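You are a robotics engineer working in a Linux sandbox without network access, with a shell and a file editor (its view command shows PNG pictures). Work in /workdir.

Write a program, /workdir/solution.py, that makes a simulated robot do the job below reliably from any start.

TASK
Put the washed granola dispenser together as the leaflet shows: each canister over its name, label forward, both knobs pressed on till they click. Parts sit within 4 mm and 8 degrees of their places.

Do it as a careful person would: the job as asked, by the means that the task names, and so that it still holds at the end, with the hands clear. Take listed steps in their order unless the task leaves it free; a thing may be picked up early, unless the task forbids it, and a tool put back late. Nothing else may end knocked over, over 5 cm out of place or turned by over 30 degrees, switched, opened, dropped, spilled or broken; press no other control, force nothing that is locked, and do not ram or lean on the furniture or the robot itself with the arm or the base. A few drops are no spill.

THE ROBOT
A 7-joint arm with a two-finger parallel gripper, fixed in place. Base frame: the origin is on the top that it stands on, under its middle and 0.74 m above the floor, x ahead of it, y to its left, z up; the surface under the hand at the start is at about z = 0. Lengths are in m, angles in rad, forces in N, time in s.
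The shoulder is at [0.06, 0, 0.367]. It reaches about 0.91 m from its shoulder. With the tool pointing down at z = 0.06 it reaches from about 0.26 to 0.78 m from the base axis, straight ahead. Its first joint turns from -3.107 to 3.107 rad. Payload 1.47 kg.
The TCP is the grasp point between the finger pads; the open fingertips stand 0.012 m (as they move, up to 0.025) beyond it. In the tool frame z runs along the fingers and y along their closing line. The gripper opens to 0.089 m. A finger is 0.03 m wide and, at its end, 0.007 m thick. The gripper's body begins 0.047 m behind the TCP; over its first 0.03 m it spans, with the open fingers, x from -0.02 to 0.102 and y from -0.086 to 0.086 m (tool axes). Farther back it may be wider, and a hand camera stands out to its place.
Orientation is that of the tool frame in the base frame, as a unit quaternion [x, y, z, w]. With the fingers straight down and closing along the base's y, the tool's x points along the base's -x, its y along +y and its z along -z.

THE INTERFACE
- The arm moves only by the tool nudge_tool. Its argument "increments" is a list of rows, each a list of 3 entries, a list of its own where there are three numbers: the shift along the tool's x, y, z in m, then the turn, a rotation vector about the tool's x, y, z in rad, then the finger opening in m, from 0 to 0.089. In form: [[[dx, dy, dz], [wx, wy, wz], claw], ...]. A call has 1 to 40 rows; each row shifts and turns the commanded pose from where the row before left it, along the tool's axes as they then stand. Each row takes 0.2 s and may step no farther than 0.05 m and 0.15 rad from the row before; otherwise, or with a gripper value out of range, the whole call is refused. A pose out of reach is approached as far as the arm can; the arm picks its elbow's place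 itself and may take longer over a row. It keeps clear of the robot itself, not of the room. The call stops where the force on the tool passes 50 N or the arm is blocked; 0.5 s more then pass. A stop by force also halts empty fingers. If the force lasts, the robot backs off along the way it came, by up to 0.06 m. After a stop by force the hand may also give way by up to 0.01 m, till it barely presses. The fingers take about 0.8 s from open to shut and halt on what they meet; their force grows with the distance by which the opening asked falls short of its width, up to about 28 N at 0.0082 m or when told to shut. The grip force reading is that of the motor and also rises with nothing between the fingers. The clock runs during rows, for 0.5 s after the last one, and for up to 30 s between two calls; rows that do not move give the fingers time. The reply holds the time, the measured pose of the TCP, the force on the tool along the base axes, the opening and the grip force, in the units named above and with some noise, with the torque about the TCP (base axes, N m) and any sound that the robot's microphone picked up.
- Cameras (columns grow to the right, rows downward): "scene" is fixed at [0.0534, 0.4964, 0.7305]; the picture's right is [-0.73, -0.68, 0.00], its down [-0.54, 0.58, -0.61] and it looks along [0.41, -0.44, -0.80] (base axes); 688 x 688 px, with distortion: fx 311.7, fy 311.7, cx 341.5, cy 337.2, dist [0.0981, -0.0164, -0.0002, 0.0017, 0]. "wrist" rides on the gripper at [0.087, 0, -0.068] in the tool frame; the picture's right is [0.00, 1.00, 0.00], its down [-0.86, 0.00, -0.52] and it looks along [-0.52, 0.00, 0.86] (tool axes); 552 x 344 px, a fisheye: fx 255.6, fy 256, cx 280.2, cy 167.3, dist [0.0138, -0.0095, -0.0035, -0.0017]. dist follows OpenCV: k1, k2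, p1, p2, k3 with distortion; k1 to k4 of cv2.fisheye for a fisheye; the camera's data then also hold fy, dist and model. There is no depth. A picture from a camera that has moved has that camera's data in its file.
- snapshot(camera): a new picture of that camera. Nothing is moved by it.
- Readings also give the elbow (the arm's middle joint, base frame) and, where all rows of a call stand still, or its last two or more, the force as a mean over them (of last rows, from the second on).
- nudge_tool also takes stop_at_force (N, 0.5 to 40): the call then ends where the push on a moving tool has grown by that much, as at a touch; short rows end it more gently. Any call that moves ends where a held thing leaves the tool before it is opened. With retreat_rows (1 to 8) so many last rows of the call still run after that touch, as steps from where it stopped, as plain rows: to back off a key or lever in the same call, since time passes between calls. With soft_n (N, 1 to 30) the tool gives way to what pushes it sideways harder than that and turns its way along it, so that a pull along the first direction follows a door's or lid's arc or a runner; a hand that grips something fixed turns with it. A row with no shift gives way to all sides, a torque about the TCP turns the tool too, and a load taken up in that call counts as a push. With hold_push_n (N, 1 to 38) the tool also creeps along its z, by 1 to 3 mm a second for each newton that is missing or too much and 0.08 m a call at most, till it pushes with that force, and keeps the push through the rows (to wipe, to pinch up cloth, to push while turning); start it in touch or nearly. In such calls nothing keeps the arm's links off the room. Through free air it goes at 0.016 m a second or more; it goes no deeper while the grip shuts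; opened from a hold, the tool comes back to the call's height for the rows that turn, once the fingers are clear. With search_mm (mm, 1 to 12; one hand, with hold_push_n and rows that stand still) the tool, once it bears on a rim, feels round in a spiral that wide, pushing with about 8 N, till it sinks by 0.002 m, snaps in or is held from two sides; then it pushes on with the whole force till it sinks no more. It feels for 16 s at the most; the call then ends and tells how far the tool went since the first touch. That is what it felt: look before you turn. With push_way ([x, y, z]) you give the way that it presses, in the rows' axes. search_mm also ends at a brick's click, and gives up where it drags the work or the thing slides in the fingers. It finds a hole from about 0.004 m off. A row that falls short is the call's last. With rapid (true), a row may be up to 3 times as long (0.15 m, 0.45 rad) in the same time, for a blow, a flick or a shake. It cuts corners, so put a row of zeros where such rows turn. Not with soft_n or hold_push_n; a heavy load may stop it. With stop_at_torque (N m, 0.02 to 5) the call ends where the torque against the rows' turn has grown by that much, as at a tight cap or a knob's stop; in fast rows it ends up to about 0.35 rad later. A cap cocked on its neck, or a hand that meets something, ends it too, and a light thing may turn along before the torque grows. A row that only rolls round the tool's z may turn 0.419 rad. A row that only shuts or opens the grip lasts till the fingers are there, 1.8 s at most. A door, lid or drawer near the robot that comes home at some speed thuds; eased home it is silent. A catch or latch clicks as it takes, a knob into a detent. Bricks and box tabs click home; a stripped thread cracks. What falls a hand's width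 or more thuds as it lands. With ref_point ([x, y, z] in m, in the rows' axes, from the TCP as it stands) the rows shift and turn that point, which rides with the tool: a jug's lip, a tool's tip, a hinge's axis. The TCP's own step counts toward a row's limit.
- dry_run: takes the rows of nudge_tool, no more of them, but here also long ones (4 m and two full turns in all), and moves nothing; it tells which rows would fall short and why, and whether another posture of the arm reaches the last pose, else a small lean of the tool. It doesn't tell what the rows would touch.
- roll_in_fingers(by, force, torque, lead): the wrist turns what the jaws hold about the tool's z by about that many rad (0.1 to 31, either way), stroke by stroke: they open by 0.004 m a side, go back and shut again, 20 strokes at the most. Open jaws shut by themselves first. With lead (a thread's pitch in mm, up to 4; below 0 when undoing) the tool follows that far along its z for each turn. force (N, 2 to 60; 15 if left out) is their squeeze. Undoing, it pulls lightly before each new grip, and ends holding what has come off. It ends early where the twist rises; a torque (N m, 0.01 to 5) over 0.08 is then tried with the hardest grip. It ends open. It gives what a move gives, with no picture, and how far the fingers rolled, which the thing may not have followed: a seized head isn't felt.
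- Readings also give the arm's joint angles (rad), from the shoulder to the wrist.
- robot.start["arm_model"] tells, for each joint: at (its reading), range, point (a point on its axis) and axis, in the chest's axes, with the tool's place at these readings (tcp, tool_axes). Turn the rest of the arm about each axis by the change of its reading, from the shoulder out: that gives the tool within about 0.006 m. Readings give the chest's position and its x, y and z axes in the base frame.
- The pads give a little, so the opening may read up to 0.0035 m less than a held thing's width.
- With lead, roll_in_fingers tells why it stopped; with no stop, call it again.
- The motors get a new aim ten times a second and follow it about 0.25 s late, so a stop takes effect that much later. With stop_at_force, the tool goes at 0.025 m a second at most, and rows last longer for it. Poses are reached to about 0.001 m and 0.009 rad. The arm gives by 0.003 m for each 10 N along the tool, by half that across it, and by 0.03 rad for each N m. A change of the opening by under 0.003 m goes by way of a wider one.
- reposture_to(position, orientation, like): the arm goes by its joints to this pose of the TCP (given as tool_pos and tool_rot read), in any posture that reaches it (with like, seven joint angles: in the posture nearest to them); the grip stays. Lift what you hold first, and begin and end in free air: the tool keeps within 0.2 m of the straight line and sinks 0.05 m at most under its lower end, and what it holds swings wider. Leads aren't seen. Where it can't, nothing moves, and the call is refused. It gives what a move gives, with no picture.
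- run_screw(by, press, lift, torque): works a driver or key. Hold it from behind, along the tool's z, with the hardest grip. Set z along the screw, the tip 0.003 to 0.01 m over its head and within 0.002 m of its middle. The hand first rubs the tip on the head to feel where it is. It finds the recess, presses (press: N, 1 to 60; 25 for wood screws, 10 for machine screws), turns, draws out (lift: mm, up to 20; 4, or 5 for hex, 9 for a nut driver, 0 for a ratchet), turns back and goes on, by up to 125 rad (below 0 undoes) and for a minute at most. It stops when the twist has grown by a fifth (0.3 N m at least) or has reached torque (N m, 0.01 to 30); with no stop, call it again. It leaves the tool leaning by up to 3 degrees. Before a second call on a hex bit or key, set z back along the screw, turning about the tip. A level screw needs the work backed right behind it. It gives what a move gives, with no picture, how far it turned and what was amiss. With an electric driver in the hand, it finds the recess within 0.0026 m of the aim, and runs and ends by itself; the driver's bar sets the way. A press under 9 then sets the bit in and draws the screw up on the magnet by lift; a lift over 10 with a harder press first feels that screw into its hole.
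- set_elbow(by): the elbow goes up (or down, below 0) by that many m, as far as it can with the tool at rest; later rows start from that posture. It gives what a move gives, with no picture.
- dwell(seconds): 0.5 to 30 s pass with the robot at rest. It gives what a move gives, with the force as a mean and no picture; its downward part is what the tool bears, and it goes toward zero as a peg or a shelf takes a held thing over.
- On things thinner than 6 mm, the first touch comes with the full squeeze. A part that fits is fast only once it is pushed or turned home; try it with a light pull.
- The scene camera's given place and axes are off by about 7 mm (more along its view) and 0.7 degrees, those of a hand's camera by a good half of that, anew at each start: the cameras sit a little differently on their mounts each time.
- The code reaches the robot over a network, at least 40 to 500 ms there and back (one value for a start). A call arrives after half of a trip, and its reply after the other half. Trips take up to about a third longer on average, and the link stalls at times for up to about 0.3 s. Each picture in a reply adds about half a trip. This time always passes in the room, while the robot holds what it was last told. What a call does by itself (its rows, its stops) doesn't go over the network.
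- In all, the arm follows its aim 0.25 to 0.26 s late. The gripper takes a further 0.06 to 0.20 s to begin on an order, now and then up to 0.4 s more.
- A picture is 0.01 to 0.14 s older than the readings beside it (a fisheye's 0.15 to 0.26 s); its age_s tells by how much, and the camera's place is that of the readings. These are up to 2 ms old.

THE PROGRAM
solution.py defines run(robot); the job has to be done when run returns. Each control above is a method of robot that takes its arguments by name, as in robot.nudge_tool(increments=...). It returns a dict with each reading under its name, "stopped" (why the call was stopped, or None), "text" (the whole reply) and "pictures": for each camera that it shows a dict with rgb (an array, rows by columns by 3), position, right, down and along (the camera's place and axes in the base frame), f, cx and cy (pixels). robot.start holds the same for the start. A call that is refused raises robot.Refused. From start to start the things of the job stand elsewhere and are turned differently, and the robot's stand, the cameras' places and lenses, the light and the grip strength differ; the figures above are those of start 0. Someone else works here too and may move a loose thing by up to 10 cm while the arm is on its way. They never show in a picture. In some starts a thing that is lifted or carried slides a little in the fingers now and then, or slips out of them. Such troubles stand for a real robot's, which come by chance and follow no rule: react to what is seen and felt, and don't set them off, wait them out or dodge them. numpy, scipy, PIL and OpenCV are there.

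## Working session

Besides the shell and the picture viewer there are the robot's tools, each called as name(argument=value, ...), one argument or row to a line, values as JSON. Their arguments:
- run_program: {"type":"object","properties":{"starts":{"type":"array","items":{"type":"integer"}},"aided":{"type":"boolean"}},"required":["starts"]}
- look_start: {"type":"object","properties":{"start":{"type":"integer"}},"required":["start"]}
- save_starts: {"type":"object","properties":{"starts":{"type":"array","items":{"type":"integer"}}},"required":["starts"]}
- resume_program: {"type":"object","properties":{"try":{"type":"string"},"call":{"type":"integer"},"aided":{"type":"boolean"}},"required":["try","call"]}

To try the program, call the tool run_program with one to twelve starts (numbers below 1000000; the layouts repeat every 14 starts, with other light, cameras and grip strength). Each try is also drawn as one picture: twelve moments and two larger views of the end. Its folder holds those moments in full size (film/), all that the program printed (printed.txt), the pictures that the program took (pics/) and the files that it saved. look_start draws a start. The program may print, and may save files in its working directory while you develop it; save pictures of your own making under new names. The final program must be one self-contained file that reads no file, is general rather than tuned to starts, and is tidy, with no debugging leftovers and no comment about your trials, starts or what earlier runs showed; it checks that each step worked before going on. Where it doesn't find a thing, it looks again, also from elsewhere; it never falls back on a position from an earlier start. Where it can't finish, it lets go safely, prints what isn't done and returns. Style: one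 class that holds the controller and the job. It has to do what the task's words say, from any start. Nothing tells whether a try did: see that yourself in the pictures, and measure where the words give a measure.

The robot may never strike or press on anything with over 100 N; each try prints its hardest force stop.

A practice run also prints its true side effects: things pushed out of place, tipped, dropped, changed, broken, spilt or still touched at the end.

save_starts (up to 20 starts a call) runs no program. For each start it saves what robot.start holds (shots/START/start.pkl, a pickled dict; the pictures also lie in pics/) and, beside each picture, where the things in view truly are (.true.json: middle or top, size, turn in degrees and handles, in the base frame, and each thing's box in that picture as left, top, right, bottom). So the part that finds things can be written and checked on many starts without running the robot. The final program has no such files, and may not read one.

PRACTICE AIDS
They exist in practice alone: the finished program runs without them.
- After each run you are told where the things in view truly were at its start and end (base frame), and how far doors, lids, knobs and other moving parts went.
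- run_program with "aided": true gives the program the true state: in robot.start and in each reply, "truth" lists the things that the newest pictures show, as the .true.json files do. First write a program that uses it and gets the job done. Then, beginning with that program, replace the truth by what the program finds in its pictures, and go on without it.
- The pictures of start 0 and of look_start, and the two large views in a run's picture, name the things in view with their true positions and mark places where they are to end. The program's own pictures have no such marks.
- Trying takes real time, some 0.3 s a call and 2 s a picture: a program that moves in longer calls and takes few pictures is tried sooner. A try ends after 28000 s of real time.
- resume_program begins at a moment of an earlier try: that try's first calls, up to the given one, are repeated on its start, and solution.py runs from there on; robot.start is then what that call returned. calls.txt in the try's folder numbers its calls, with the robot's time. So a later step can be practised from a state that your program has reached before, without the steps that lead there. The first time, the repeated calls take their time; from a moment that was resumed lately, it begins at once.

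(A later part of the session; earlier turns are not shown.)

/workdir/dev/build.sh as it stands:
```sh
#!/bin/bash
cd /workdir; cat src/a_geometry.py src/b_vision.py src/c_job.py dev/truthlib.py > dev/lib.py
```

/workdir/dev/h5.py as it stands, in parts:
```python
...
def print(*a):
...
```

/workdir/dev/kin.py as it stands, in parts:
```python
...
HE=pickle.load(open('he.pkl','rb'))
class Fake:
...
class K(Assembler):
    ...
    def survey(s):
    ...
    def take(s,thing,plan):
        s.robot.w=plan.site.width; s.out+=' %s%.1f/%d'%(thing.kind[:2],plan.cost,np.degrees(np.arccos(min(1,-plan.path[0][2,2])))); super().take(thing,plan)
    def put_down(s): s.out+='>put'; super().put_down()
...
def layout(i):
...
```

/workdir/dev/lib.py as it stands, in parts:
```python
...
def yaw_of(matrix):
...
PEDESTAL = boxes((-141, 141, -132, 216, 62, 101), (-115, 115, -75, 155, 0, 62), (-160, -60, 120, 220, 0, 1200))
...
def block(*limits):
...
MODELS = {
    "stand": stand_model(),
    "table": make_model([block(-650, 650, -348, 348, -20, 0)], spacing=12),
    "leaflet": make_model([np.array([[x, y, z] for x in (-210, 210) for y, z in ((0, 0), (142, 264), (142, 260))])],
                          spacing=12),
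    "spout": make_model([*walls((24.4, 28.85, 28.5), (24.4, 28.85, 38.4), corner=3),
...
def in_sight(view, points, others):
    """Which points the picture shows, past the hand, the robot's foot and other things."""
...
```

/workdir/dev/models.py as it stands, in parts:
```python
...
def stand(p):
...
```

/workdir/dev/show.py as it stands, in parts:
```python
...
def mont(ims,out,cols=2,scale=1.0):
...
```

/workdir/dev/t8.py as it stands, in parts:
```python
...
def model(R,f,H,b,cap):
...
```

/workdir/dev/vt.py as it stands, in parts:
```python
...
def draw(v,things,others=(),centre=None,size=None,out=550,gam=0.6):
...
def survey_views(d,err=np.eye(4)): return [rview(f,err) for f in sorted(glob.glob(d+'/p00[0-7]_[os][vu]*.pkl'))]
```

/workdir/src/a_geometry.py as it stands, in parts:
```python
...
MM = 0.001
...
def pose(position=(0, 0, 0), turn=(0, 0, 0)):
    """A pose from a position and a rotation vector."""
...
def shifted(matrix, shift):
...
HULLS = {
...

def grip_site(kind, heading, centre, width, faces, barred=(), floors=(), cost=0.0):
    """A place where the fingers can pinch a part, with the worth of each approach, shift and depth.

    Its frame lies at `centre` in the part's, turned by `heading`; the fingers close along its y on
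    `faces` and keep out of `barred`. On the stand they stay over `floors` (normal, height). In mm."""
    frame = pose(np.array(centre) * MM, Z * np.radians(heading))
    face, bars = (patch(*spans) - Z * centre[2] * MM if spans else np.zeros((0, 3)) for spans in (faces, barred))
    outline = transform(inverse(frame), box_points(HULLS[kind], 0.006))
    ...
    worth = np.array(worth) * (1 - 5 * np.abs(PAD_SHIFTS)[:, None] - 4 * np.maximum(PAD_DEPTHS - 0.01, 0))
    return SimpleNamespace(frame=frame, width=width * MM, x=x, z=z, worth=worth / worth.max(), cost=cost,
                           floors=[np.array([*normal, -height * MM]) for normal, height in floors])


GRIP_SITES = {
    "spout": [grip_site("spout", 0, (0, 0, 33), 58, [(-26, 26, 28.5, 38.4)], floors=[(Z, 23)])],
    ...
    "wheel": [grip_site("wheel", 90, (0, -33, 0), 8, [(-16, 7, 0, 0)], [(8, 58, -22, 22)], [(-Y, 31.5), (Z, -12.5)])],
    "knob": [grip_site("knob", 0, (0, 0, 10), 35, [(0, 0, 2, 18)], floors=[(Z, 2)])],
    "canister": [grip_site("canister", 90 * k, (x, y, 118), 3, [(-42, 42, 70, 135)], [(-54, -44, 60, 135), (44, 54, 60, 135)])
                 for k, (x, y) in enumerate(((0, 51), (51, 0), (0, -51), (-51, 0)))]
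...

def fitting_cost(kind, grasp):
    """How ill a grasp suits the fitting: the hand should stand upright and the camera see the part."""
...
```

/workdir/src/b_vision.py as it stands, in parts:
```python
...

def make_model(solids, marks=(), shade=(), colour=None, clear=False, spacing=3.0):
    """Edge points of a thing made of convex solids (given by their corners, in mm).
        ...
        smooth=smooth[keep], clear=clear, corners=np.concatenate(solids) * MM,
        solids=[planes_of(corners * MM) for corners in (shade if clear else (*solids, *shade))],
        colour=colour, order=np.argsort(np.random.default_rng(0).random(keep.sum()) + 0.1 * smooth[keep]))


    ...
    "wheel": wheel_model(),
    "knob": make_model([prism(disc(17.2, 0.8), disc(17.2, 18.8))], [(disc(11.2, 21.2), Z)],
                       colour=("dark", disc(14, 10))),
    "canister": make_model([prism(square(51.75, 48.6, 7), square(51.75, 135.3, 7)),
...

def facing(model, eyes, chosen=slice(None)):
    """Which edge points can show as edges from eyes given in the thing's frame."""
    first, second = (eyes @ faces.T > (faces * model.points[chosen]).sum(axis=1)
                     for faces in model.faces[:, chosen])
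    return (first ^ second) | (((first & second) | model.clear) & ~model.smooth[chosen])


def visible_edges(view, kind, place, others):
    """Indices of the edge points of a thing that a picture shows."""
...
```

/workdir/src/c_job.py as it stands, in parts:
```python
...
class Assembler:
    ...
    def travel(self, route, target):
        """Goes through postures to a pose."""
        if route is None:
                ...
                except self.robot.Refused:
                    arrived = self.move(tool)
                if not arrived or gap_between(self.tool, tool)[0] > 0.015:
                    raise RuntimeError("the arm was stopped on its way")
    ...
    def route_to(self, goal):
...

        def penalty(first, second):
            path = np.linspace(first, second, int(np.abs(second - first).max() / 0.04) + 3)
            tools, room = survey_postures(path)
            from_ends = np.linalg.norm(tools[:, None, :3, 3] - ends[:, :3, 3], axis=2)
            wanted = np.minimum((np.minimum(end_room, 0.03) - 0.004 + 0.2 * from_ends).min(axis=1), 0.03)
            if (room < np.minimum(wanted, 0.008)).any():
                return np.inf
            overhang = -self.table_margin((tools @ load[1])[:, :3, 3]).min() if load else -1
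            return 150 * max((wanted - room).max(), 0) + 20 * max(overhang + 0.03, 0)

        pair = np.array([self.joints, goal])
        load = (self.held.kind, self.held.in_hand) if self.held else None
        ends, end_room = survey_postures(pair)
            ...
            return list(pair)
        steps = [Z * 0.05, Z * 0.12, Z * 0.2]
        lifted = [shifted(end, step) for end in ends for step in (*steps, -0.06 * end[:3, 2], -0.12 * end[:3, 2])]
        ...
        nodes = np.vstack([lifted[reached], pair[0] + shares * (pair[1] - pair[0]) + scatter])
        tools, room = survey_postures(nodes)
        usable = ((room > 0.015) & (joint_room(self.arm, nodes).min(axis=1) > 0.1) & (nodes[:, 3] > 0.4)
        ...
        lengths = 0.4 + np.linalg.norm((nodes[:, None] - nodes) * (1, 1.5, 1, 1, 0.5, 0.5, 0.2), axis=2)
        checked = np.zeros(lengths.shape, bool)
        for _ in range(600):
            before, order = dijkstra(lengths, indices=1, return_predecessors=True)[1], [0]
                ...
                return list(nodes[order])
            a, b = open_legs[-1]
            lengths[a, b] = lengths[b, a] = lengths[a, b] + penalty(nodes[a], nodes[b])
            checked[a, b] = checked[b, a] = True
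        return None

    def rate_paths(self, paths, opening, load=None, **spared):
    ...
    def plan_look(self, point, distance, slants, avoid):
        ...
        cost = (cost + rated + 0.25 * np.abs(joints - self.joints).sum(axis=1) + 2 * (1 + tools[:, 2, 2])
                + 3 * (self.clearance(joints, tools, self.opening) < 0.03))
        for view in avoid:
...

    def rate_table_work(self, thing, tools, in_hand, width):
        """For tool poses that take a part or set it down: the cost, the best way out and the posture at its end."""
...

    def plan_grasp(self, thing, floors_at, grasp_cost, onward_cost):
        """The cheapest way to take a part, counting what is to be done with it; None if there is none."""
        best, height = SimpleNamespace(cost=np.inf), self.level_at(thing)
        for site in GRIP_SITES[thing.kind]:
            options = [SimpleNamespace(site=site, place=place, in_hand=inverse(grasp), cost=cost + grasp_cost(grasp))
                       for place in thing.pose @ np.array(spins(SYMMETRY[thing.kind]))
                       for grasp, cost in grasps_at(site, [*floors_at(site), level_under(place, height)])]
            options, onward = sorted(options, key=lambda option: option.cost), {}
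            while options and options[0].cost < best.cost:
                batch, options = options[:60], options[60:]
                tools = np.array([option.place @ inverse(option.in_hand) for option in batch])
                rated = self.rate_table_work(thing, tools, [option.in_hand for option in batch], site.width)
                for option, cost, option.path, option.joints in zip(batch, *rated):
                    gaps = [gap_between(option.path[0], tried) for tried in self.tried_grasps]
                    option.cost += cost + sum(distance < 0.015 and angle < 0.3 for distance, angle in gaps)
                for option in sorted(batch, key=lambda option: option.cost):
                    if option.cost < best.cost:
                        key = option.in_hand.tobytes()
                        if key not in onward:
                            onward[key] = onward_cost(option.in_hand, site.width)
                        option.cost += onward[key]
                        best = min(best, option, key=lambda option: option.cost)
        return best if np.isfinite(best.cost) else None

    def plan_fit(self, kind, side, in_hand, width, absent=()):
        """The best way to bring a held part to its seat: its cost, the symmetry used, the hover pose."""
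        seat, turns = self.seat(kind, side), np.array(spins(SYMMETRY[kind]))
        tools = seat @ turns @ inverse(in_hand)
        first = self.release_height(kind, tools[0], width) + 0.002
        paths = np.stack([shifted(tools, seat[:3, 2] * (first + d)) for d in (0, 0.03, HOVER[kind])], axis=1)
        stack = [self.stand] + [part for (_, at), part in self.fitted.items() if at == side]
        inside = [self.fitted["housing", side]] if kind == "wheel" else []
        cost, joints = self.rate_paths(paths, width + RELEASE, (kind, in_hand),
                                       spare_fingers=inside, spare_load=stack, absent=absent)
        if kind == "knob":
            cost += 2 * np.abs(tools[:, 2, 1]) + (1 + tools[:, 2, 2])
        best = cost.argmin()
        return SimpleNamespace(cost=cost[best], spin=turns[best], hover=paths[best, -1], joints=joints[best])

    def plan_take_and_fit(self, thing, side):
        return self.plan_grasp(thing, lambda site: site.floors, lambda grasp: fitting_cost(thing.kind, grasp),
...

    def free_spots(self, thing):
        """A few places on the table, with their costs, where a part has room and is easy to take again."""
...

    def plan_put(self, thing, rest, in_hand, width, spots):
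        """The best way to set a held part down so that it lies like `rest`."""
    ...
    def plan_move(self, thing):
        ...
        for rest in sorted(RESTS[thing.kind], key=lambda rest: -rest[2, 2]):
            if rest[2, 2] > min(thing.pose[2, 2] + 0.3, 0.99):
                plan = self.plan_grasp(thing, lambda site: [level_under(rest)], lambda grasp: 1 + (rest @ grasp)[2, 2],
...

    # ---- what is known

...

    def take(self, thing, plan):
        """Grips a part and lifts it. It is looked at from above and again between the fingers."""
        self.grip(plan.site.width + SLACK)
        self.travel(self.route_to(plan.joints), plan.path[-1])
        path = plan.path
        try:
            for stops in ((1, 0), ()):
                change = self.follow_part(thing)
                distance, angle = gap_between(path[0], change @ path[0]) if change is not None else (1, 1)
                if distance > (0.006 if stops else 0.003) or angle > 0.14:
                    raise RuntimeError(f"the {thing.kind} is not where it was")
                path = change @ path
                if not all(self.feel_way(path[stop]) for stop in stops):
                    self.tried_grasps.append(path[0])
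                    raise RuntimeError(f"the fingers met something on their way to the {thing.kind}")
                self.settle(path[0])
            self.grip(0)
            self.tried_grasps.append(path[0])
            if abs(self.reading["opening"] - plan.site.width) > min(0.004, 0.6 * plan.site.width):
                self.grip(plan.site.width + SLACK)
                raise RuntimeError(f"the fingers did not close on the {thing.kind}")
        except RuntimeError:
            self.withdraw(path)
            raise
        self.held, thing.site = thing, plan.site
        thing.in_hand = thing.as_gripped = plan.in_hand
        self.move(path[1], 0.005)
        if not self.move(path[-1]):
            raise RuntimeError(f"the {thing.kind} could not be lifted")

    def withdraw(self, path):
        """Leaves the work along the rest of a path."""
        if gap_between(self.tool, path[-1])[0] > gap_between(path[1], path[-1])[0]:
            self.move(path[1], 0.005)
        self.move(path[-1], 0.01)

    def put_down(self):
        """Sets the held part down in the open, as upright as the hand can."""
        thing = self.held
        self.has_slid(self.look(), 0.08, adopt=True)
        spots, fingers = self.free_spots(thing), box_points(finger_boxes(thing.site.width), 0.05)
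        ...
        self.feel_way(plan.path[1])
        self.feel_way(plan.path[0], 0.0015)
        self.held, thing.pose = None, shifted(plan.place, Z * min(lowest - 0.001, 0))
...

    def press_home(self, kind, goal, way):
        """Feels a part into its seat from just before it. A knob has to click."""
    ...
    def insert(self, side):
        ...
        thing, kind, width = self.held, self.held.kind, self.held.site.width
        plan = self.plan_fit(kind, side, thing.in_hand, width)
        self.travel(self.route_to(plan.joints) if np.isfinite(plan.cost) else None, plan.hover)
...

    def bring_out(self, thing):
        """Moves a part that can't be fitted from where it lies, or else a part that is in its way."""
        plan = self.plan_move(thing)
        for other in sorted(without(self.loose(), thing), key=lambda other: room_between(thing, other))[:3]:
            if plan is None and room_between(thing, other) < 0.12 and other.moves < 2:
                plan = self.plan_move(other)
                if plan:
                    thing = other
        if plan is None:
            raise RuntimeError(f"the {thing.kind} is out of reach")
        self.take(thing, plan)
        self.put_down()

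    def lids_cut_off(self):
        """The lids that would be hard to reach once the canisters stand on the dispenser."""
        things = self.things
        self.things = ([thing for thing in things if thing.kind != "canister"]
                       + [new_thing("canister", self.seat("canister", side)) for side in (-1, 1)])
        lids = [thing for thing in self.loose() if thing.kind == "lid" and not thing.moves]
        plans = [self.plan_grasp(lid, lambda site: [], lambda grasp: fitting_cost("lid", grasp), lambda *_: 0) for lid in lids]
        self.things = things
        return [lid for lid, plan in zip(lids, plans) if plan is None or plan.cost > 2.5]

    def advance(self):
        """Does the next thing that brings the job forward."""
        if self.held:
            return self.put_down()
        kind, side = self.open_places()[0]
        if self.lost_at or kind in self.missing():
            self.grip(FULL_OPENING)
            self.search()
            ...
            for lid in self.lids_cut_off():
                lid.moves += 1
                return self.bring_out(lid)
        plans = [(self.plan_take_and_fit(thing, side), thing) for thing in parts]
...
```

```bash
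cd /workdir; cp -r src src_v1; python - <<'E'
def sub(p,*pairs):
    s=open(p).read()
    for a,b in zip(pairs[::2],pairs[1::2]):
        assert s.count(a)==1,(s.count(a),a)
        s=s.replace(a,b)
    open(p,'w').write(s)
open('dev/ed.py','w').write('''def sub(p,*pairs):
    p='/workdir/src/'+{'a':'a_geometry.py','b':'b_vision.py','c':'c_job.py','h':'../dev/h5.py','k':'../dev/kin.py'}[p]
    s=open(p).read()
    for a,b in zip(pairs[::2],pairs[1::2]):
        assert s.count(a)==1,(s.count(a),a)
        s=s.replace(a,b)
    open(p,'w').write(s)
def cut(p,first,after,new):
    """replace from the text `first` up to (not including) the text `after`"""
    p='/workdir/src/'+{'a':'a_geometry.py','b':'b_vision.py','c':'c_job.py','h':'../dev/h5.py','k':'../dev/kin.py'}[p]
    s=open(p).read(); assert s.count(first)==1,(s.count(first),first); i=s.index(first); j=s.index(after,i+len(first))
    open(p,'w').write(s[:i]+new+s[j:])
''')
E
cd dev; python - <<'E'
from ed import *
# --- vision: knob profile, order of edge points
cut('b','def facing(model','def visible_edges','')
sub('b','def make_model(','''def facing(model, eyes, chosen=slice(None)):
    """Which edge points can show as edges from eyes given in the thing's frame."""
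    first, second = (eyes @ faces.T > (faces * model.points[chosen]).sum(axis=1)
                     for faces in model.faces[:, chosen])
    return (first ^ second) | (((first & second) | model.clear) & ~model.smooth[chosen])


def make_model(''',
'''    return SimpleNamespace(
        points=points[keep] * MM''','''    model = SimpleNamespace(
        points=points[keep] * MM''',
'''        solids=[planes_of(corners * MM) for corners in (shade if clear else (*solids, *shade))],
        colour=colour, order=np.argsort(np.random.default_rng(0).random(keep.sum()) + 0.1 * smooth[keep]))
''','''        solids=[planes_of(corners * MM) for corners in (shade if clear else (*solids, *shade))], colour=colour)
    random = np.random.default_rng(0)
    shows = facing(model, unit(random.normal(size=(100, 3)) + Z)).mean(axis=0)
    model.order = np.argsort(random.random(len(shows)) / (shows + 0.02))
    return model
''',
'''    "knob": make_model([prism(disc(17.2, 0.8), disc(17.2, 18.8))], [(disc(11.2, 21.2), Z)],
                       colour=("dark", disc(14, 10))),''',
'''    "knob": make_model([prism(disc(17.45, 0.5), *[disc(14.45 + 3 * np.cos(bend), 18.6 + 3 * np.sin(bend))
                                                  for bend in np.linspace(0, np.pi / 2, 5)])],
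                       [(disc(11.2, 21.8), Z)], colour=("dark", disc(14, 10)), spacing=2.5),''')
# --- grip sites
sub('a','def grip_site(kind, heading, centre, width, faces, barred=(), floors=(), cost=0.0):','def grip_site(kind, heading, centre, width, faces, barred=(), floors=(), cost=0.0, roll=0.0):',
'''    `faces` and keep out of `barred`. On the stand they stay over `floors` (normal, height). In mm."""
    frame = pose(np.array(centre) * MM, Z * np.radians(heading))
''','''    `faces` and keep out of `barred`. On the stand they stay over `floors` (normal, height). A part
    that is gripped with a `roll` about the frame's x is fitted with that roll undone. In mm and degrees."""
    level = pose(np.array(centre) * MM, Z * np.radians(heading))
    frame = level @ pose(turn=X * np.radians(roll))
    unroll = level @ inverse(frame)
''',
'''worth=worth / worth.max(), cost=cost,
                           floors=[np.array([*normal, -height * MM]) for normal, height in floors])''',
'''worth=worth / worth.max(), cost=cost,
                           unroll=unroll, on_rim=len(barred) > 1,
                           floors=[np.array([*normal, -height * MM]) @ unroll for normal, height in floors])''')
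cut('a','GRIP_SITES = {','    "knob": [grip_site','''def between(inner, outer, low, high):
    """Two rectangles, one on each side of the middle."""
    return [(-outer, -inner, low, high), (inner, outer, low, high)]


GRIP_SITES = {
    "spout": [grip_site("spout", 0, (0, 0, 33), 58, [(-26, 26, 28.5, 38.4)], floors=[(Z, 23)]),
              grip_site("spout", 0, (0, 26.6, 33), 4.5, [(-24, 24, 28.5, 38.4)],
                        between(23, 31, 20, 38.4) + [(-31, 31, 20, 25)], [(Z, 23)], cost=2.5)],
    "housing": [grip_site("housing", 90, (0, 0, 33), 58, [(-29, 29, 0, 50)], floors=[(Z, 17)]),
                grip_site("housing", 0, (0, 0, 33), 58, between(8, 29, 0, 50), floors=[(Z, 37)], cost=0.5),
                grip_site("housing", 90, (27.5, 0, 40), 3, [(-26, 26, 0, 50)], between(25, 31, 0, 50), [(Z, 17)], cost=1),
                grip_site("housing", 0, (0, 27.5, 40), 3, between(7, 26, 0, 50), between(25, 31, 0, 50), [(Z, 37)], cost=1.5)],
    "wheel": [grip_site("wheel", 90, (0, -33, 0), 8, [(-16, 7, 0, 0)], [(8, 58, -22, 22)], [(-Y, 31.5), (Z, -12.5)],
                        cost=abs(roll) / 40, roll=roll) for roll in (0, -18, 18, -34, 34)],
''')
sub('a','[(-54, -44, 60, 135), (44, 54, 60, 135)])','between(44, 54, 60, 135))')
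sub('a','''def fitting_cost(kind, grasp):''','''def ways_out(tools, rise, ways):
    """For each tool pose and each of its ways: a path that rises a little, goes that way and then up."""
    paths = np.tile(tools[:, None, None], (1, len(ways), 5, 1, 1))
    along = np.stack(np.broadcast_arrays(*ways), axis=1)[:, :, None] * np.array([0, 0.03, 0.06, 0.06])[:, None]
    paths[:, :, 1:, :3, 3] += 0.006 * np.reshape(rise, (-1, 1, 1, 3)) + along
    paths[:, :, 4, 2, 3] += 0.04
    return paths


def fitting_cost(kind, grasp):''')
# --- planner
cut('c','    def rate_table_work(','    def plan_grasp(','''    def rate_table_work(self, thing, tools, in_hand, site):
        """For tool poses that take a part or set it down: the cost and the best ways out, empty and loaded."""
        closing, back = tools[:, :3, 1], -tools[:, :3, 2]
        up = unit(Z - closing * closing[:, 2:])
        level = unit(back - up * (back * up).sum(axis=1, keepdims=True))
        outward = unit((tools[:, :3, 3] - self.arm.points[0]) * (1, 1, 0))
        around = [self.stand, *self.fitted.values()] if thing is not self.held and self.on_stand(thing) else []
        spared = dict(spare_fingers=[thing], spare_load=[thing, *around], absent=[thing] if thing is self.held else [])
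        plans = [SimpleNamespace(cost=0.0) for _ in tools]
        for name, paths in (("empty", ways_out(tools, up, [up, back] if site.on_rim else [up, back, level])),
                            ("loaded", ways_out(tools, Z, [Z, back, level, outward]))):
            costs, postures = np.full(paths.shape[:2], np.inf), np.zeros((*paths.shape[:2], 7))
            for way, extra in enumerate((0, 0.05, 0.6, 0.6)[:paths.shape[1]]):
                live = np.isfinite([plan.cost for plan in plans]) & (costs.min(axis=1) > 0.4)
                if live.any():
                    load = (thing.kind, np.broadcast_to(in_hand, tools.shape)[live]) if name == "loaded" else None
                    opening = site.width if load else min(site.width + SLACK, FULL_OPENING)
                    costs[live, way], postures[live, way] = self.rate_paths(paths[live, way], opening, load, **spared)
                    costs[live, way] += extra
            for plan, cost, path, joints in zip(plans, costs, paths, postures):
                plan.cost = max(plan.cost, cost.min())
                setattr(plan, name, SimpleNamespace(path=path[cost.argmin()], joints=joints[cost.argmin()]))
        return plans

''')
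cut('c','    def plan_grasp(','    def free_spots(','''    def plan_grasp(self, thing, floors_at, grasp_cost, onward_cost):
        """The cheapest way to take a part, counting what is to be done with it; None if there is none."""
        best, height = SimpleNamespace(cost=np.inf), self.level_at(thing)
        for site in GRIP_SITES[thing.kind]:
            options = [(cost + grasp_cost(site.unroll @ grasp), place @ grasp, inverse(grasp))
                       for place in thing.pose @ np.array(spins(SYMMETRY[thing.kind]))
                       for grasp, cost in grasps_at(site, [*floors_at(site), level_under(place, height)])]
            options, onward = sorted(options, key=lambda option: option[0]), {}
            while options and options[0][0] < best.cost:
                (costs, tools, in_hands), options = map(np.array, zip(*options[:60])), options[60:]
                plans = self.rate_table_work(thing, tools, in_hands, site)
                for plan, cost, tool, in_hand in zip(plans, costs, tools, in_hands):
                    gaps = [gap_between(tool, tried) for tried in self.tried_grasps]
                    plan.cost += cost + sum(distance < 0.015 and angle < 0.3 for distance, angle in gaps)
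                    plan.site, plan.in_hand = site, in_hand
                for plan in sorted(plans, key=lambda plan: plan.cost):
                    if plan.cost < best.cost:
                        key = plan.in_hand.tobytes()
                        if key not in onward:
                            onward[key] = onward_cost(plan.in_hand, site)
                        plan.cost += onward[key]
                        best = min(best, plan, key=lambda plan: plan.cost)
        return best if np.isfinite(best.cost) else None

    def plan_fit(self, kind, side, in_hand, site, absent=()):
        """The best way to bring a held part to its seat: its cost, the symmetry used, the hover pose."""
        seat, turns = self.seat(kind, side), np.array(spins(SYMMETRY[kind])) @ site.unroll
        tools = seat @ turns @ inverse(in_hand)
        first = self.release_height(kind, tools[0], site.width) + 0.002
        paths = np.stack([shifted(tools, seat[:3, 2] * (first + d)) for d in (0, 0.03, HOVER[kind])], axis=1)
        stack = [self.stand] + [part for (_, at), part in self.fitted.items() if at == side]
        inside = [self.fitted["housing", side]] if kind == "wheel" else []
        cost, joints = self.rate_paths(paths, site.width + RELEASE, (kind, in_hand),
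                                       spare_fingers=inside, spare_load=stack, absent=absent)
        if kind == "knob":
            cost += 2 * np.abs(tools[:, 2, 1]) + (1 + tools[:, 2, 2])
        best = cost.argmin()
        return SimpleNamespace(cost=cost[best], spin=turns[best], hover=paths[best, -1], joints=joints[best])

    def plan_take_and_fit(self, thing, side):
        return self.plan_grasp(thing, lambda site: site.floors, lambda grasp: fitting_cost(thing.kind, grasp),
                               lambda in_hand, site: self.plan_fit(thing.kind, side, in_hand, site, [thing]).cost)

''')
cut('c','    def plan_put(','    # ---- what is known','''    def plan_put(self, thing, rest, in_hand, site, spots):
        """The best way to set a held part down so that it lies like `rest`."""
        if not spots:
            return SimpleNamespace(cost=np.inf)
        places = np.array([shifted(spin @ rest, spot) for spot, _ in spots for spin in spins(12)])
        plans = self.rate_table_work(thing, places @ inverse(in_hand), in_hand, site)
        for plan, place, extra in zip(plans, places, np.repeat([extra for _, extra in spots], 12)):
            plan.cost += extra + 0.1 * np.abs(plan.loaded.joints - self.joints).sum()
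            plan.cost += 1 - place[:3, 1] @ self.stand.pose[:3, 1] if thing.kind == "wheel" else 0
            plan.place = place
        return min(plans, key=lambda plan: plan.cost)

    def plan_move(self, thing):
        """A way to take a part so that it can be set down in the open, upright or nearer to it."""
        spots = self.free_spots(thing)
        for rest in sorted(RESTS[thing.kind], key=lambda rest: -rest[2, 2]):
            if thing.kind == "wheel" or rest[2, 2] > min(thing.pose[2, 2] + 0.3, 0.99):
                plan = self.plan_grasp(thing, lambda site: [level_under(rest)], lambda grasp: 1 + (rest @ grasp)[2, 2],
                                       lambda in_hand, site: self.plan_put(thing, rest, in_hand, site, spots).cost)
                if plan:
                    return plan
        return None

'''.replace('thing.kind == "wheel" or rest[2, 2] >','rest[2, 2] >'))
cut('c','    def take(self','    def press_home(','''    def take(self, thing, plan):
        """Grips a part and lifts it. It is looked at from above and again between the fingers."""
        path, lift, width = plan.empty.path, plan.loaded.path, plan.site.width
        self.grip(width + SLACK)
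        self.travel(self.route_to(plan.empty.joints), path[-1])
        try:
            for stops in ((3, 1, 0), ()):
                change = self.follow_part(thing)
                distance, angle = gap_between(path[0], change @ path[0]) if change is not None else (1, 1)
                if distance > (0.006 if stops else 0.003) or angle > 0.14:
                    raise RuntimeError(f"the {thing.kind} is not where it was")
                path, lift = change @ path, change @ lift
                if not all(self.feel_way(path[stop]) for stop in stops):
                    self.tried_grasps.append(path[0])
                    raise RuntimeError(f"the fingers met something on their way to the {thing.kind}")
                self.settle(path[0])
            self.grip(0)
            self.tried_grasps.append(path[0])
            if abs(self.reading["opening"] - width) > min(0.004, 0.6 * width):
                self.grip(width + SLACK)
                raise RuntimeError(f"the fingers did not close on the {thing.kind}")
        except RuntimeError:
            self.leave_by(path)
            raise
        self.held, thing.site = thing, plan.site
        thing.in_hand = thing.as_gripped = plan.in_hand
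        if not self.leave_by(lift):
            raise RuntimeError(f"the {thing.kind} could not be lifted")

    def leave_by(self, path):
        """Goes along the rest of a path. False if stopped."""
        nearest = np.linalg.norm(path[:, :3, 3] - self.tool[:3, 3], axis=1).argmin()
        return all(self.move(path[stop], 0.004 if stop == 1 else 0.012) for stop in (1, 3, 4) if stop >= nearest)

    def put_down(self):
        """Sets the held part down in the open, as upright as the hand can."""
        thing = self.held
        self.has_slid(self.look(), 0.08, adopt=True)
        spots, fingers = self.free_spots(thing), box_points(finger_boxes(thing.site.width), 0.05)
        for rest in sorted(RESTS[thing.kind], key=lambda rest: -rest[2, 2]):
            lowest = transform(rest @ inverse(thing.in_hand), fingers)[:, 2].min()
            plan = self.plan_put(thing, shifted(rest, Z * max(0.001 - lowest, 0)), thing.in_hand, thing.site, spots)
            if lowest > -0.012 and np.isfinite(plan.cost):
                break
        else:
            raise RuntimeError(f"there is no place to set the {thing.kind} down")
        self.travel(self.route_to(plan.loaded.joints), plan.loaded.path[-1])
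        for stop, step in ((3, 0.004), (1, 0.004), (0, 0.0015)):
            self.feel_way(plan.loaded.path[stop], step)
        self.held, thing.pose = None, shifted(plan.place, Z * min(lowest - 0.001, 0))
        thing.moves += 1
        self.grip(thing.site.width + SLACK)
        self.leave_by(plan.empty.path)
        self.follow_part(thing)

''')
sub('c','plan = self.plan_fit(kind, side, thing.in_hand, width)','plan = self.plan_fit(kind, side, thing.in_hand, thing.site)')
sub('h','plan.path[0]','plan.empty.path[0]')
sub('k','plan.path[0]','plan.empty.path[0]',"' %s%.1f/%d'%(thing.kind[:2],","' %s%s%.1f/%d'%(thing.kind[:2],'_abcdefgh'[[x is plan.site for x in GRIP_SITES[thing.kind]].index(True)].strip('_').upper(),")
# --- routes
cut('c','        def penalty(first, second):','        pair = np.array','''        def penalty(first, second):
            path = np.linspace(first, second, int(np.abs(second - first).max() / 0.04) + 3)
            for postures in (path[3::6], path)[len(path) < 12:]:
                tools, room = survey_postures(postures)
                from_ends = np.linalg.norm(tools[:, None, :3, 3] - ends[:, :3, 3], axis=2)
                wanted = np.minimum((np.minimum(end_room, 0.03) - 0.004 + 0.2 * from_ends).min(axis=1), 0.03)
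                if (room < np.minimum(wanted, 0.008)).any():
                    return np.inf
            overhang = -self.table_margin((tools @ load[1])[:, :3, 3]).min() if load else -1
            return 150 * max((wanted - room).max(), 0) + 20 * max(overhang + 0.03, 0)

''')
cut('c','        steps = [Z * 0.05','        tools, room = survey_postures(nodes)','''        steps = [Z * 0.04, Z * 0.1, Z * 0.2, Z * 0.3]
        lifted = [shifted(end, step) for end in ends for step in (*steps, -0.06 * end[:3, 2], -0.12 * end[:3, 2])]
        lifted, reached = solve_joints(self.arm, np.array(lifted), np.repeat(pair, len(lifted) // 2, axis=0))
        high = [(turn, shoulder, 0, elbow, 0, elbow - shoulder, roll) for turn in np.linspace(*pair[:, 0], 3)
                for roll in pair[:, 6] for shoulder, elbow in ((-0.5, 1.9), (-0.1, 1.5))]
        shares = np.clip(self.random.uniform(-0.3, 1.3, (400, 1)), 0, 1)
        scatter = self.random.normal(size=(400, 7)) * (0.3, 0.35, 0, 0.3, 0.3, 0.4, 0.2) - (0, 0.35, 0, 0.1, 0, 0, 0)
        nodes = np.vstack([lifted[reached], high, pair[0] + shares * (pair[1] - pair[0]) + scatter])
''')
sub('c','''        checked = np.zeros(lengths.shape, bool)
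        for _ in range(600):''','''        checked, failures = np.zeros(lengths.shape, bool), np.zeros(len(nodes))
        for _ in range(1500):''',
'''            a, b = open_legs[-1]
''','''            a, b = max(open_legs, key=lambda leg: failures[list(leg)].sum())
''','''            checked[a, b] = checked[b, a] = True
''','''            checked[a, b] = checked[b, a] = True
            failures[[a, b]] += np.isinf(lengths[a, b])
''',
'''                    arrived = self.move(tool)
''','''                    between = np.linspace(self.joints, posture, 6)[1:-1]
                    arrived = all(self.move(step) for step in (*forward(self.arm, between)[0], tool))
'''.replace('between','postures'),
'''                + 3 * (self.clearance(joints, tools, self.opening) < 0.03))''','''                + 3 * (self.clearance(joints, tools, self.opening) < 0.03) + 3 * np.maximum(np.abs(joints[:, 0]) - 1.4, 0))''')
cut('c','    def bring_out(','    def advance(','''    def bring_out(self, thing):
        """Moves a part that can't be fitted from where it lies, or else a part that is in its way."""
        plan, things = self.plan_move(thing), self.things
        near = [other for other in without(self.loose(), thing) if room_between(thing, other) < 0.2 and other.moves < 3]
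        near.sort(key=lambda other: room_between(thing, other))
        for gone in [[other] for other in near] + [near[:2], near[:3]] if plan is None else ():
            self.things = without(things, *gone)
            freed = self.plan_move(thing)
            self.things = things
            for other in gone if freed else ():
                plan = self.plan_move(other)
                if plan:
                    self.take(other, plan)
                    return self.put_down()
        if plan is None:
            raise RuntimeError(f"the {thing.kind} is out of reach")
        self.take(thing, plan)
        return self.put_down()

    def lids_cut_off(self):
        """The lids that would be hard to reach once the canisters stand on the dispenser."""
        things = self.things
        self.things = ([thing for thing in things if thing.kind != "canister"]
                       + [new_thing("canister", self.seat("canister", side)) for side in (-1, 1)])
        lids = [thing for thing in self.loose() if thing.kind == "lid" and not thing.moves]
        plans = [self.plan_grasp(lid, lambda site: [], lambda grasp: fitting_cost("lid", grasp), lambda *_: 0) for lid in lids]
        self.things = things
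        return [lid for lid, plan in zip(lids, plans) if plan is None or plan.cost > 2.5]

''')
sub('c','''                lid.moves += 1
                return''','''                return''')
E
bash build.sh; (python kin.py 1 6 11 > o1.txt 2>&1 &  python kin.py 5 9 12 > o2.txt 2>&1; wait); cat o1.txt o2.txt
```

```text
Still running in the background as job /tmp/bash_jobs.1000/7fe1b60530eb (pid 2897).
```

```bash
cd /workdir/dev; cat o1.txt o2.txt; ps aux | grep kin.py | head -3
```

```text
1  sp0.6/0 sp0.7/0 ho0.5/7 ho0.9/15 wh0.8/0 wh1.1/0 kn1.2/56 kn2.7/15 caC1.6/0>put li4.7/40>put caA0.7/0 ca0.9/7 li1.1/32 li1.5/15[rt None 3s] li1.5/15 {'Setback: there is no clear way.': 1, 'The dispenser is put together.': 1} bad 0 219s
5  sp0.7/7 ho3.3/15>put spA8.1/40>put sp0.9/7 ho0.4/0 ho0.5/8 wh0.8/0 whA3.0/19 kn1.9/40 kn3.7/31 caC0.7/0 caC0.8/0 li0.2/7 liC0.6/15 {'The dispenser is put together.': 1} bad 1 182s
9  sp0.6/0 sp0.7/7 ho0.4/0 ho0.9/15 wh0.8/0 whD2.2/34 kn1.3/56 kn1.6/56 liC2.7/32>put li3.9/48>put caA0.7/0 ca0.7/0 liA0.1/0 liC0.5/15 {'The dispenser is put together.': 1} bad 1 146s
12  sp0.7/7 sp1.0/7 ho1.8/40 hoC6.3/24 wh0.8/0 whB2.2/19 kn1.5/56 kn3.7/32 caA0.7/0 ca0.7/0 li0.2/7 liA1.0/24 {'The dispenser is put together.': 1} bad 0 106s
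agent     2926  0.0  0.0   4320  2640 ?        S    19:17   0:00 grep kin.py
```

```bash
cd /workdir/dev; pkill -f kin.py; cat > t8.py <<'E'
from st import *
import lib
from kin import layout,HE
lib.MODELS['ped']=make_model([block(*(b.T.ravel()*1000)) for b in PEDESTAL[:2]],spacing=8)
ims=[]
for i,near in ((6,(0.14,0.245,0)),(11,(0.163,0.077,0)),(5,(0.177,-0.128,0))):
    d=[d for d in sorted(HE) if int(d[-2:])%14==i][0]; T=layout(i); h=min(T,key=lambda t:np.linalg.norm(t.pose[:3,3]-near))
    print(i,[(t.kind,t.pose[:2,3].round(3).tolist(),int(np.degrees(yaw_of(t.pose)))) for t in T if np.linalg.norm(t.pose[:3,3]-near)<0.3])
    V=survey_views(d,HE[d]); V=[v for v in V if in_sight(v,np.array([near])+Z*0.03,[])[0]]; V.sort(key=lambda v:np.linalg.norm(v.camera[:3,3]-near))
    P=lib.PEDESTAL; lib.PEDESTAL=P[:0]
    for v in V[:2]: ims.append(draw(v,[new_thing('ped',np.eye(4))],centre=np.array(near)+Z*0.04,size=0.4,out=420))
    lib.PEDESTAL=P
mont(ims,'../v/a.png',3,1)
E
python t8.py
```

```text
6 [('housing', [0.142, 0.244], 149), ('canister', [0.174, 0.393], -63), ('stand', [0.374, 0.263], 45)]
11 [('housing', [0.163, 0.077], 104), ('wheel', [0.2, -0.012], -28), ('canister', [0.184, 0.365], 29), ('lid', [0.02, 0.252], 5), ('knob', [0.282, -0.018], 99), ('knob', [0.414, -0.054], 35), ('stand', [0.4, 0.171], 0)]
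5 [('spout', [0.177, -0.128], 71), ('housing', [0.181, -0.259], 69), ('wheel', [0.244, 0.014], -146), ('lid', [0.031, -0.231], -23), ('knob', [0.388, 0.054], 133), ('knob', [0.164, -0.015], -177), ('stand', [0.4, -0.171], -180), ('leaflet', [0.024, -0.342], -178)]
```

View /workdir/v/a.png

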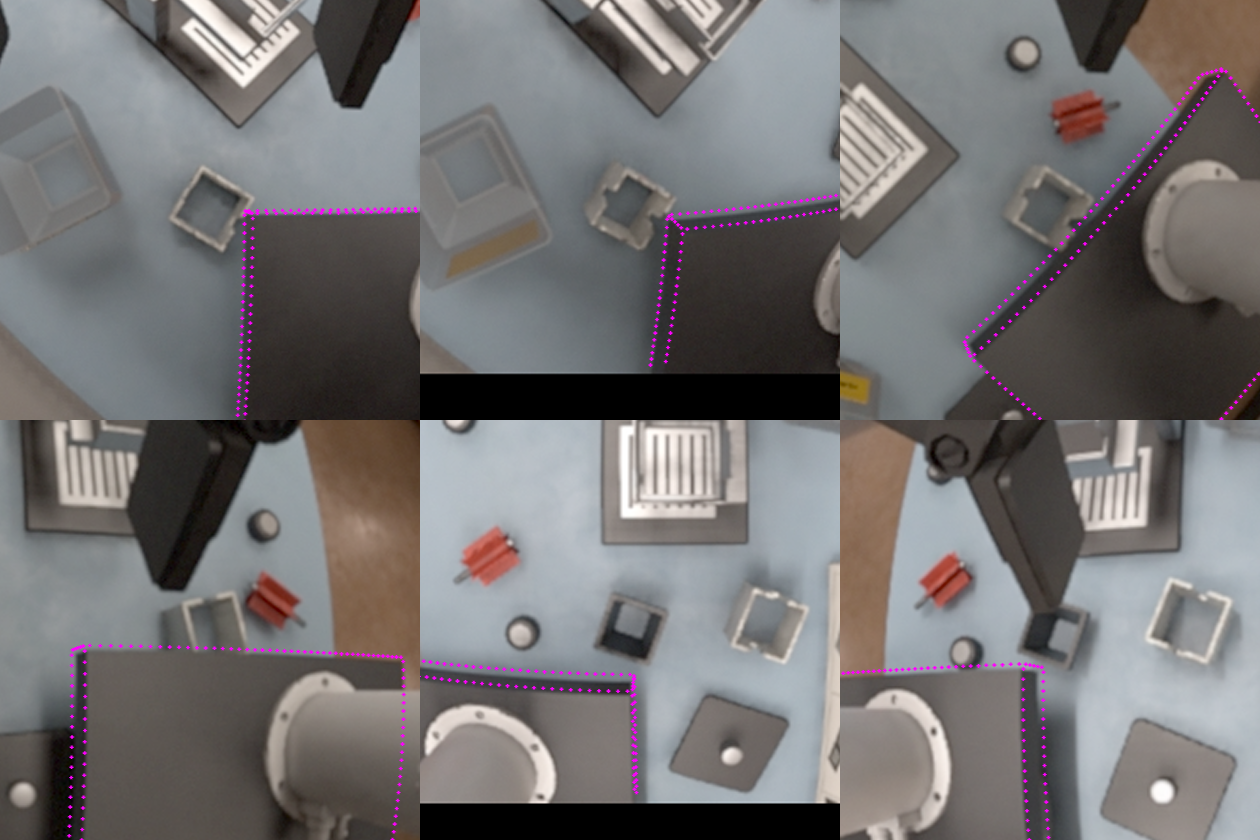

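```bash
cd /workdir/dev; cat > t9.py <<'E'
from kin import *
def parts(A,q,T,opening,thing):
    c,r=arm_spheres(A.arm,q); out={}
    for nm,P,m in (('arm',c,r+0.008),('palm',transform_each(T,box_points(palm_boxes(opening),0.025)),0.006),('fing',transform_each(T,box_points(finger_boxes(opening),0.015)),0.001)):
        out[nm+'-col']=(np.maximum(np.linalg.norm(P[...,:2]-A.arm.points[0,:2],axis=-1)-0.07,P[...,2]-0.44)-m).min(1)
        out[nm+'-tab']=(P[...,2]-m+(0.02 if nm=='fing' else 0)).min(1)
        out[nm+'-ped']=(distance_to_boxes(P,np.eye(4),PEDESTAL)-m).min(1)
        for k,t in enumerate(A.things):
            if not(nm=='fing' and t is thing): out[nm+'-'+t.kind+str(k)]=(distance_to_boxes(P,t.pose,HULLS[t.kind])-m).min(1)
    return out
if __name__=='__main__':
 for i,near in ((6,(0.14,0.245,0)),(11,(0.163,0.077,0))):
    R=Fake(pickle.load(open(f'../shots/{i}/start.pkl','rb'))); k=K(R); k.truth=layout(i); k.survey(); h=min(k.things,key=lambda t:np.linalg.norm(t.pose[:3,3]-near))
    print(i,'load room',distance_to_boxes(transform(h.pose,HULL_POINTS[h.kind]),np.eye(4),PEDESTAL).min())
    for n,site in enumerate(GRIP_SITES[h.kind]):
        T=np.array([P@g for P in h.pose@np.array(spins(SYMMETRY[h.kind])) for g,c in grasps_at(site,[level_under(P)])])
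        q,ok=solve_joints(k.arm,T); o=parts(k,q,T,site.width+SLACK,h); M=np.array(list(o.values())); names=list(o)
        for j in np.argsort(-np.where(ok,M.min(0),-1))[:3]:
            print(' site',n,ok[j],'z',T[j,:3,2],'x',T[j,:3,0],q[j],[(names[a],int(1000*M[a,j])) for a in np.argsort(M[:,j])[:3]])
E
python t9.py
```

```text
6 load room 0.011999999999999997
 site 0 True z [ 0.  0. -1.] x [-0.52 -0.86  0.  ] [ 1.25  0.3   0.    2.94  0.   -0.09 -2.93] [('palm-ped', -8), ('palm-housing1', 11), ('palm-canister3', 14)]
 site 0 True z [ 0.  0. -1.] x [-0.52 -0.86  0.  ] [ 1.25  0.3   0.    2.94  0.   -0.09 -2.93] [('palm-ped', -8), ('palm-housing1', 11), ('palm-canister3', 14)]
 site 0 True z [ 0.  0. -1.] x [0.52 0.86 0.  ] [ 1.25  0.3   0.    2.94  0.   -0.09  0.22] [('palm-canister3', -8), ('palm-ped', -4), ('palm-housing1', 11)]
 site 1 True z [-0.55  0.33 -0.77] x [ 0.66 -0.39 -0.64] [0.77 0.4  0.   2.7  1.27 0.71 0.06] [('palm-ped', -14), ('palm-stand12', -8), ('fing-ped', -3)]
 site 1 True z [-0.55  0.33 -0.77] x [ 0.66 -0.39 -0.64] [0.77 0.4  0.   2.7  1.27 0.71 0.06] [('palm-ped', -14), ('palm-stand12', -8), ('fing-ped', -3)]
 site 1 True z [-0.45  0.27 -0.85] x [ 0.73 -0.44 -0.53] [0.91 0.34 0.   2.74 1.35 0.57 0.11] [('palm-ped', -18), ('fing-ped', -8), ('palm-stand12', 1)]
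 site 2 True z [-0.14 -0.24 -0.96] x [ 0.5   0.82 -0.28] [1.13 0.29 0.   2.74 0.07 0.39 0.03] [('palm-canister3', 1), ('palm-housing1', 3), ('palm-ped', 8)]
 site 2 True z [-0.07 -0.12 -0.99] x [ 0.51  0.85 -0.14] [1.15 0.26 0.   2.86 0.1  0.17 0.02] [('palm-ped', 1), ('palm-housing1', 4), ('palm-canister3', 7)]
 site 2 True z [-0.21 -0.35 -0.91] x [ 0.47  0.78 -0.41] [1.12 0.34 0.   2.62 0.07 0.6  0.03] [('palm-canister3', -2), ('palm-housing1', 3), ('fing-ped', 14)]
 site 3 True z [ 0.  0. -1.] x [ 0.86 -0.52  0.  ] [ 1.2   0.3   0.    2.86  0.   -0.02  1.74] [('palm-ped', -9), ('palm-canister3', -2), ('palm-stand12', 2)]
 site 3 True z [ 0.  0. -1.] x [-0.86  0.52  0.  ] [ 1.2   0.3   0.    2.86  0.   -0.02 -1.4 ] [('palm-ped', -9), ('palm-canister3', -2), ('palm-housing1', 4)]
 site 3 True z [-0.24  0.14 -0.96] x [ 0.82 -0.5  -0.28] [1.24 0.3  0.   2.73 1.37 0.28 0.42] [('palm-ped', -10), ('palm-stand12', -3), ('palm-housing1', 3)]
11 load room 0.011999999999999997
 site 0 True z [-0.51 -0.13 -0.85] x [ 0.82  0.21 -0.53] [ 0.51  0.24  0.    2.91  0.27  0.55 -0.01] [('fing-ped', 3), ('palm-ped', 7), ('palm-stand12', 7)]
 site 0 True z [-0.51 -0.13 -0.85] x [ 0.82  0.21 -0.53] [ 0.51  0.24  0.    2.91  0.27  0.55 -0.01] [('fing-ped', 3), ('palm-ped', 7), ('palm-stand12', 7)]
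 site 0 True z [-0.39 -0.1  -0.91] x [ 0.89  0.22 -0.41] [ 0.58  0.18  0.    3.01  0.39  0.37 -0.05] [('palm-stand12', 3), ('palm-ped', 3), ('fing-ped', 6)]
 site 1 True z [ 0.13 -0.51 -0.85] x [-0.21  0.82 -0.53] [ 1.07  0.27  0.    2.94 -0.82  0.52  0.08] [('palm-ped', -23), ('fing-ped', -13), ('palm-housing1', 10)]
 site 1 True z [ 0.13 -0.51 -0.85] x [-0.21  0.82 -0.53] [ 1.07  0.27  0.    2.94 -0.82  0.52  0.08] [('palm-ped', -23), ('fing-ped', -13), ('palm-housing1', 10)]
 site 1 True z [ 0.2  -0.8  -0.56] x [-0.14  0.54 -0.83] [ 1.33  0.57  0.    2.63 -0.5   0.93  0.03] [('palm-ped', -24), ('palm-tab', -20), ('arm-ped', -17)]
 site 2 True z [-0.51 -0.13 -0.85] x [ 0.82  0.21 -0.53] [ 0.36  0.22  0.    2.93  0.12  0.55 -0.  ] [('palm-housing1', 3), ('fing-wheel2', 9), ('fing-ped', 13)]
 site 2 True z [-0.62 -0.16 -0.77] x [ 0.74  0.19 -0.64] [0.34 0.31 0.   2.81 0.1  0.72 0.  ] [('palm-housing1', 2), ('fing-wheel2', 9), ('palm-stand12', 10)]
 site 2 True z [-0.51 -0.13 -0.85] x [ 0.82  0.21 -0.53] [0.63 0.23 0.   2.89 0.37 0.58 0.01] [('palm-stand12', 1), ('palm-ped', 2), ('palm-housing1', 3)]
 site 3 True z [-0.18  0.72 -0.67] x [ 0.16 -0.65 -0.74] [-0.27  0.33  0.    2.93  1.16  0.78 -0.15] [('palm-wheel2', -13), ('palm-ped', -13), ('palm-housing1', 3)]
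 site 3 True z [-0.16  0.62 -0.77] x [ 0.19 -0.74 -0.64] [-0.1   0.25  0.    2.99  1.35  0.67 -0.15] [('palm-ped', -14), ('palm-wheel2', -6), ('palm-housing1', 2)]
 site 3 True z [-0.13  0.51 -0.85] x [ 0.21 -0.82 -0.53] [ 0.11  0.18  0.    3.03  1.55  0.55 -0.13] [('palm-ped', -15), ('palm-wheel2', 0), ('palm-housing1', 3)]
```

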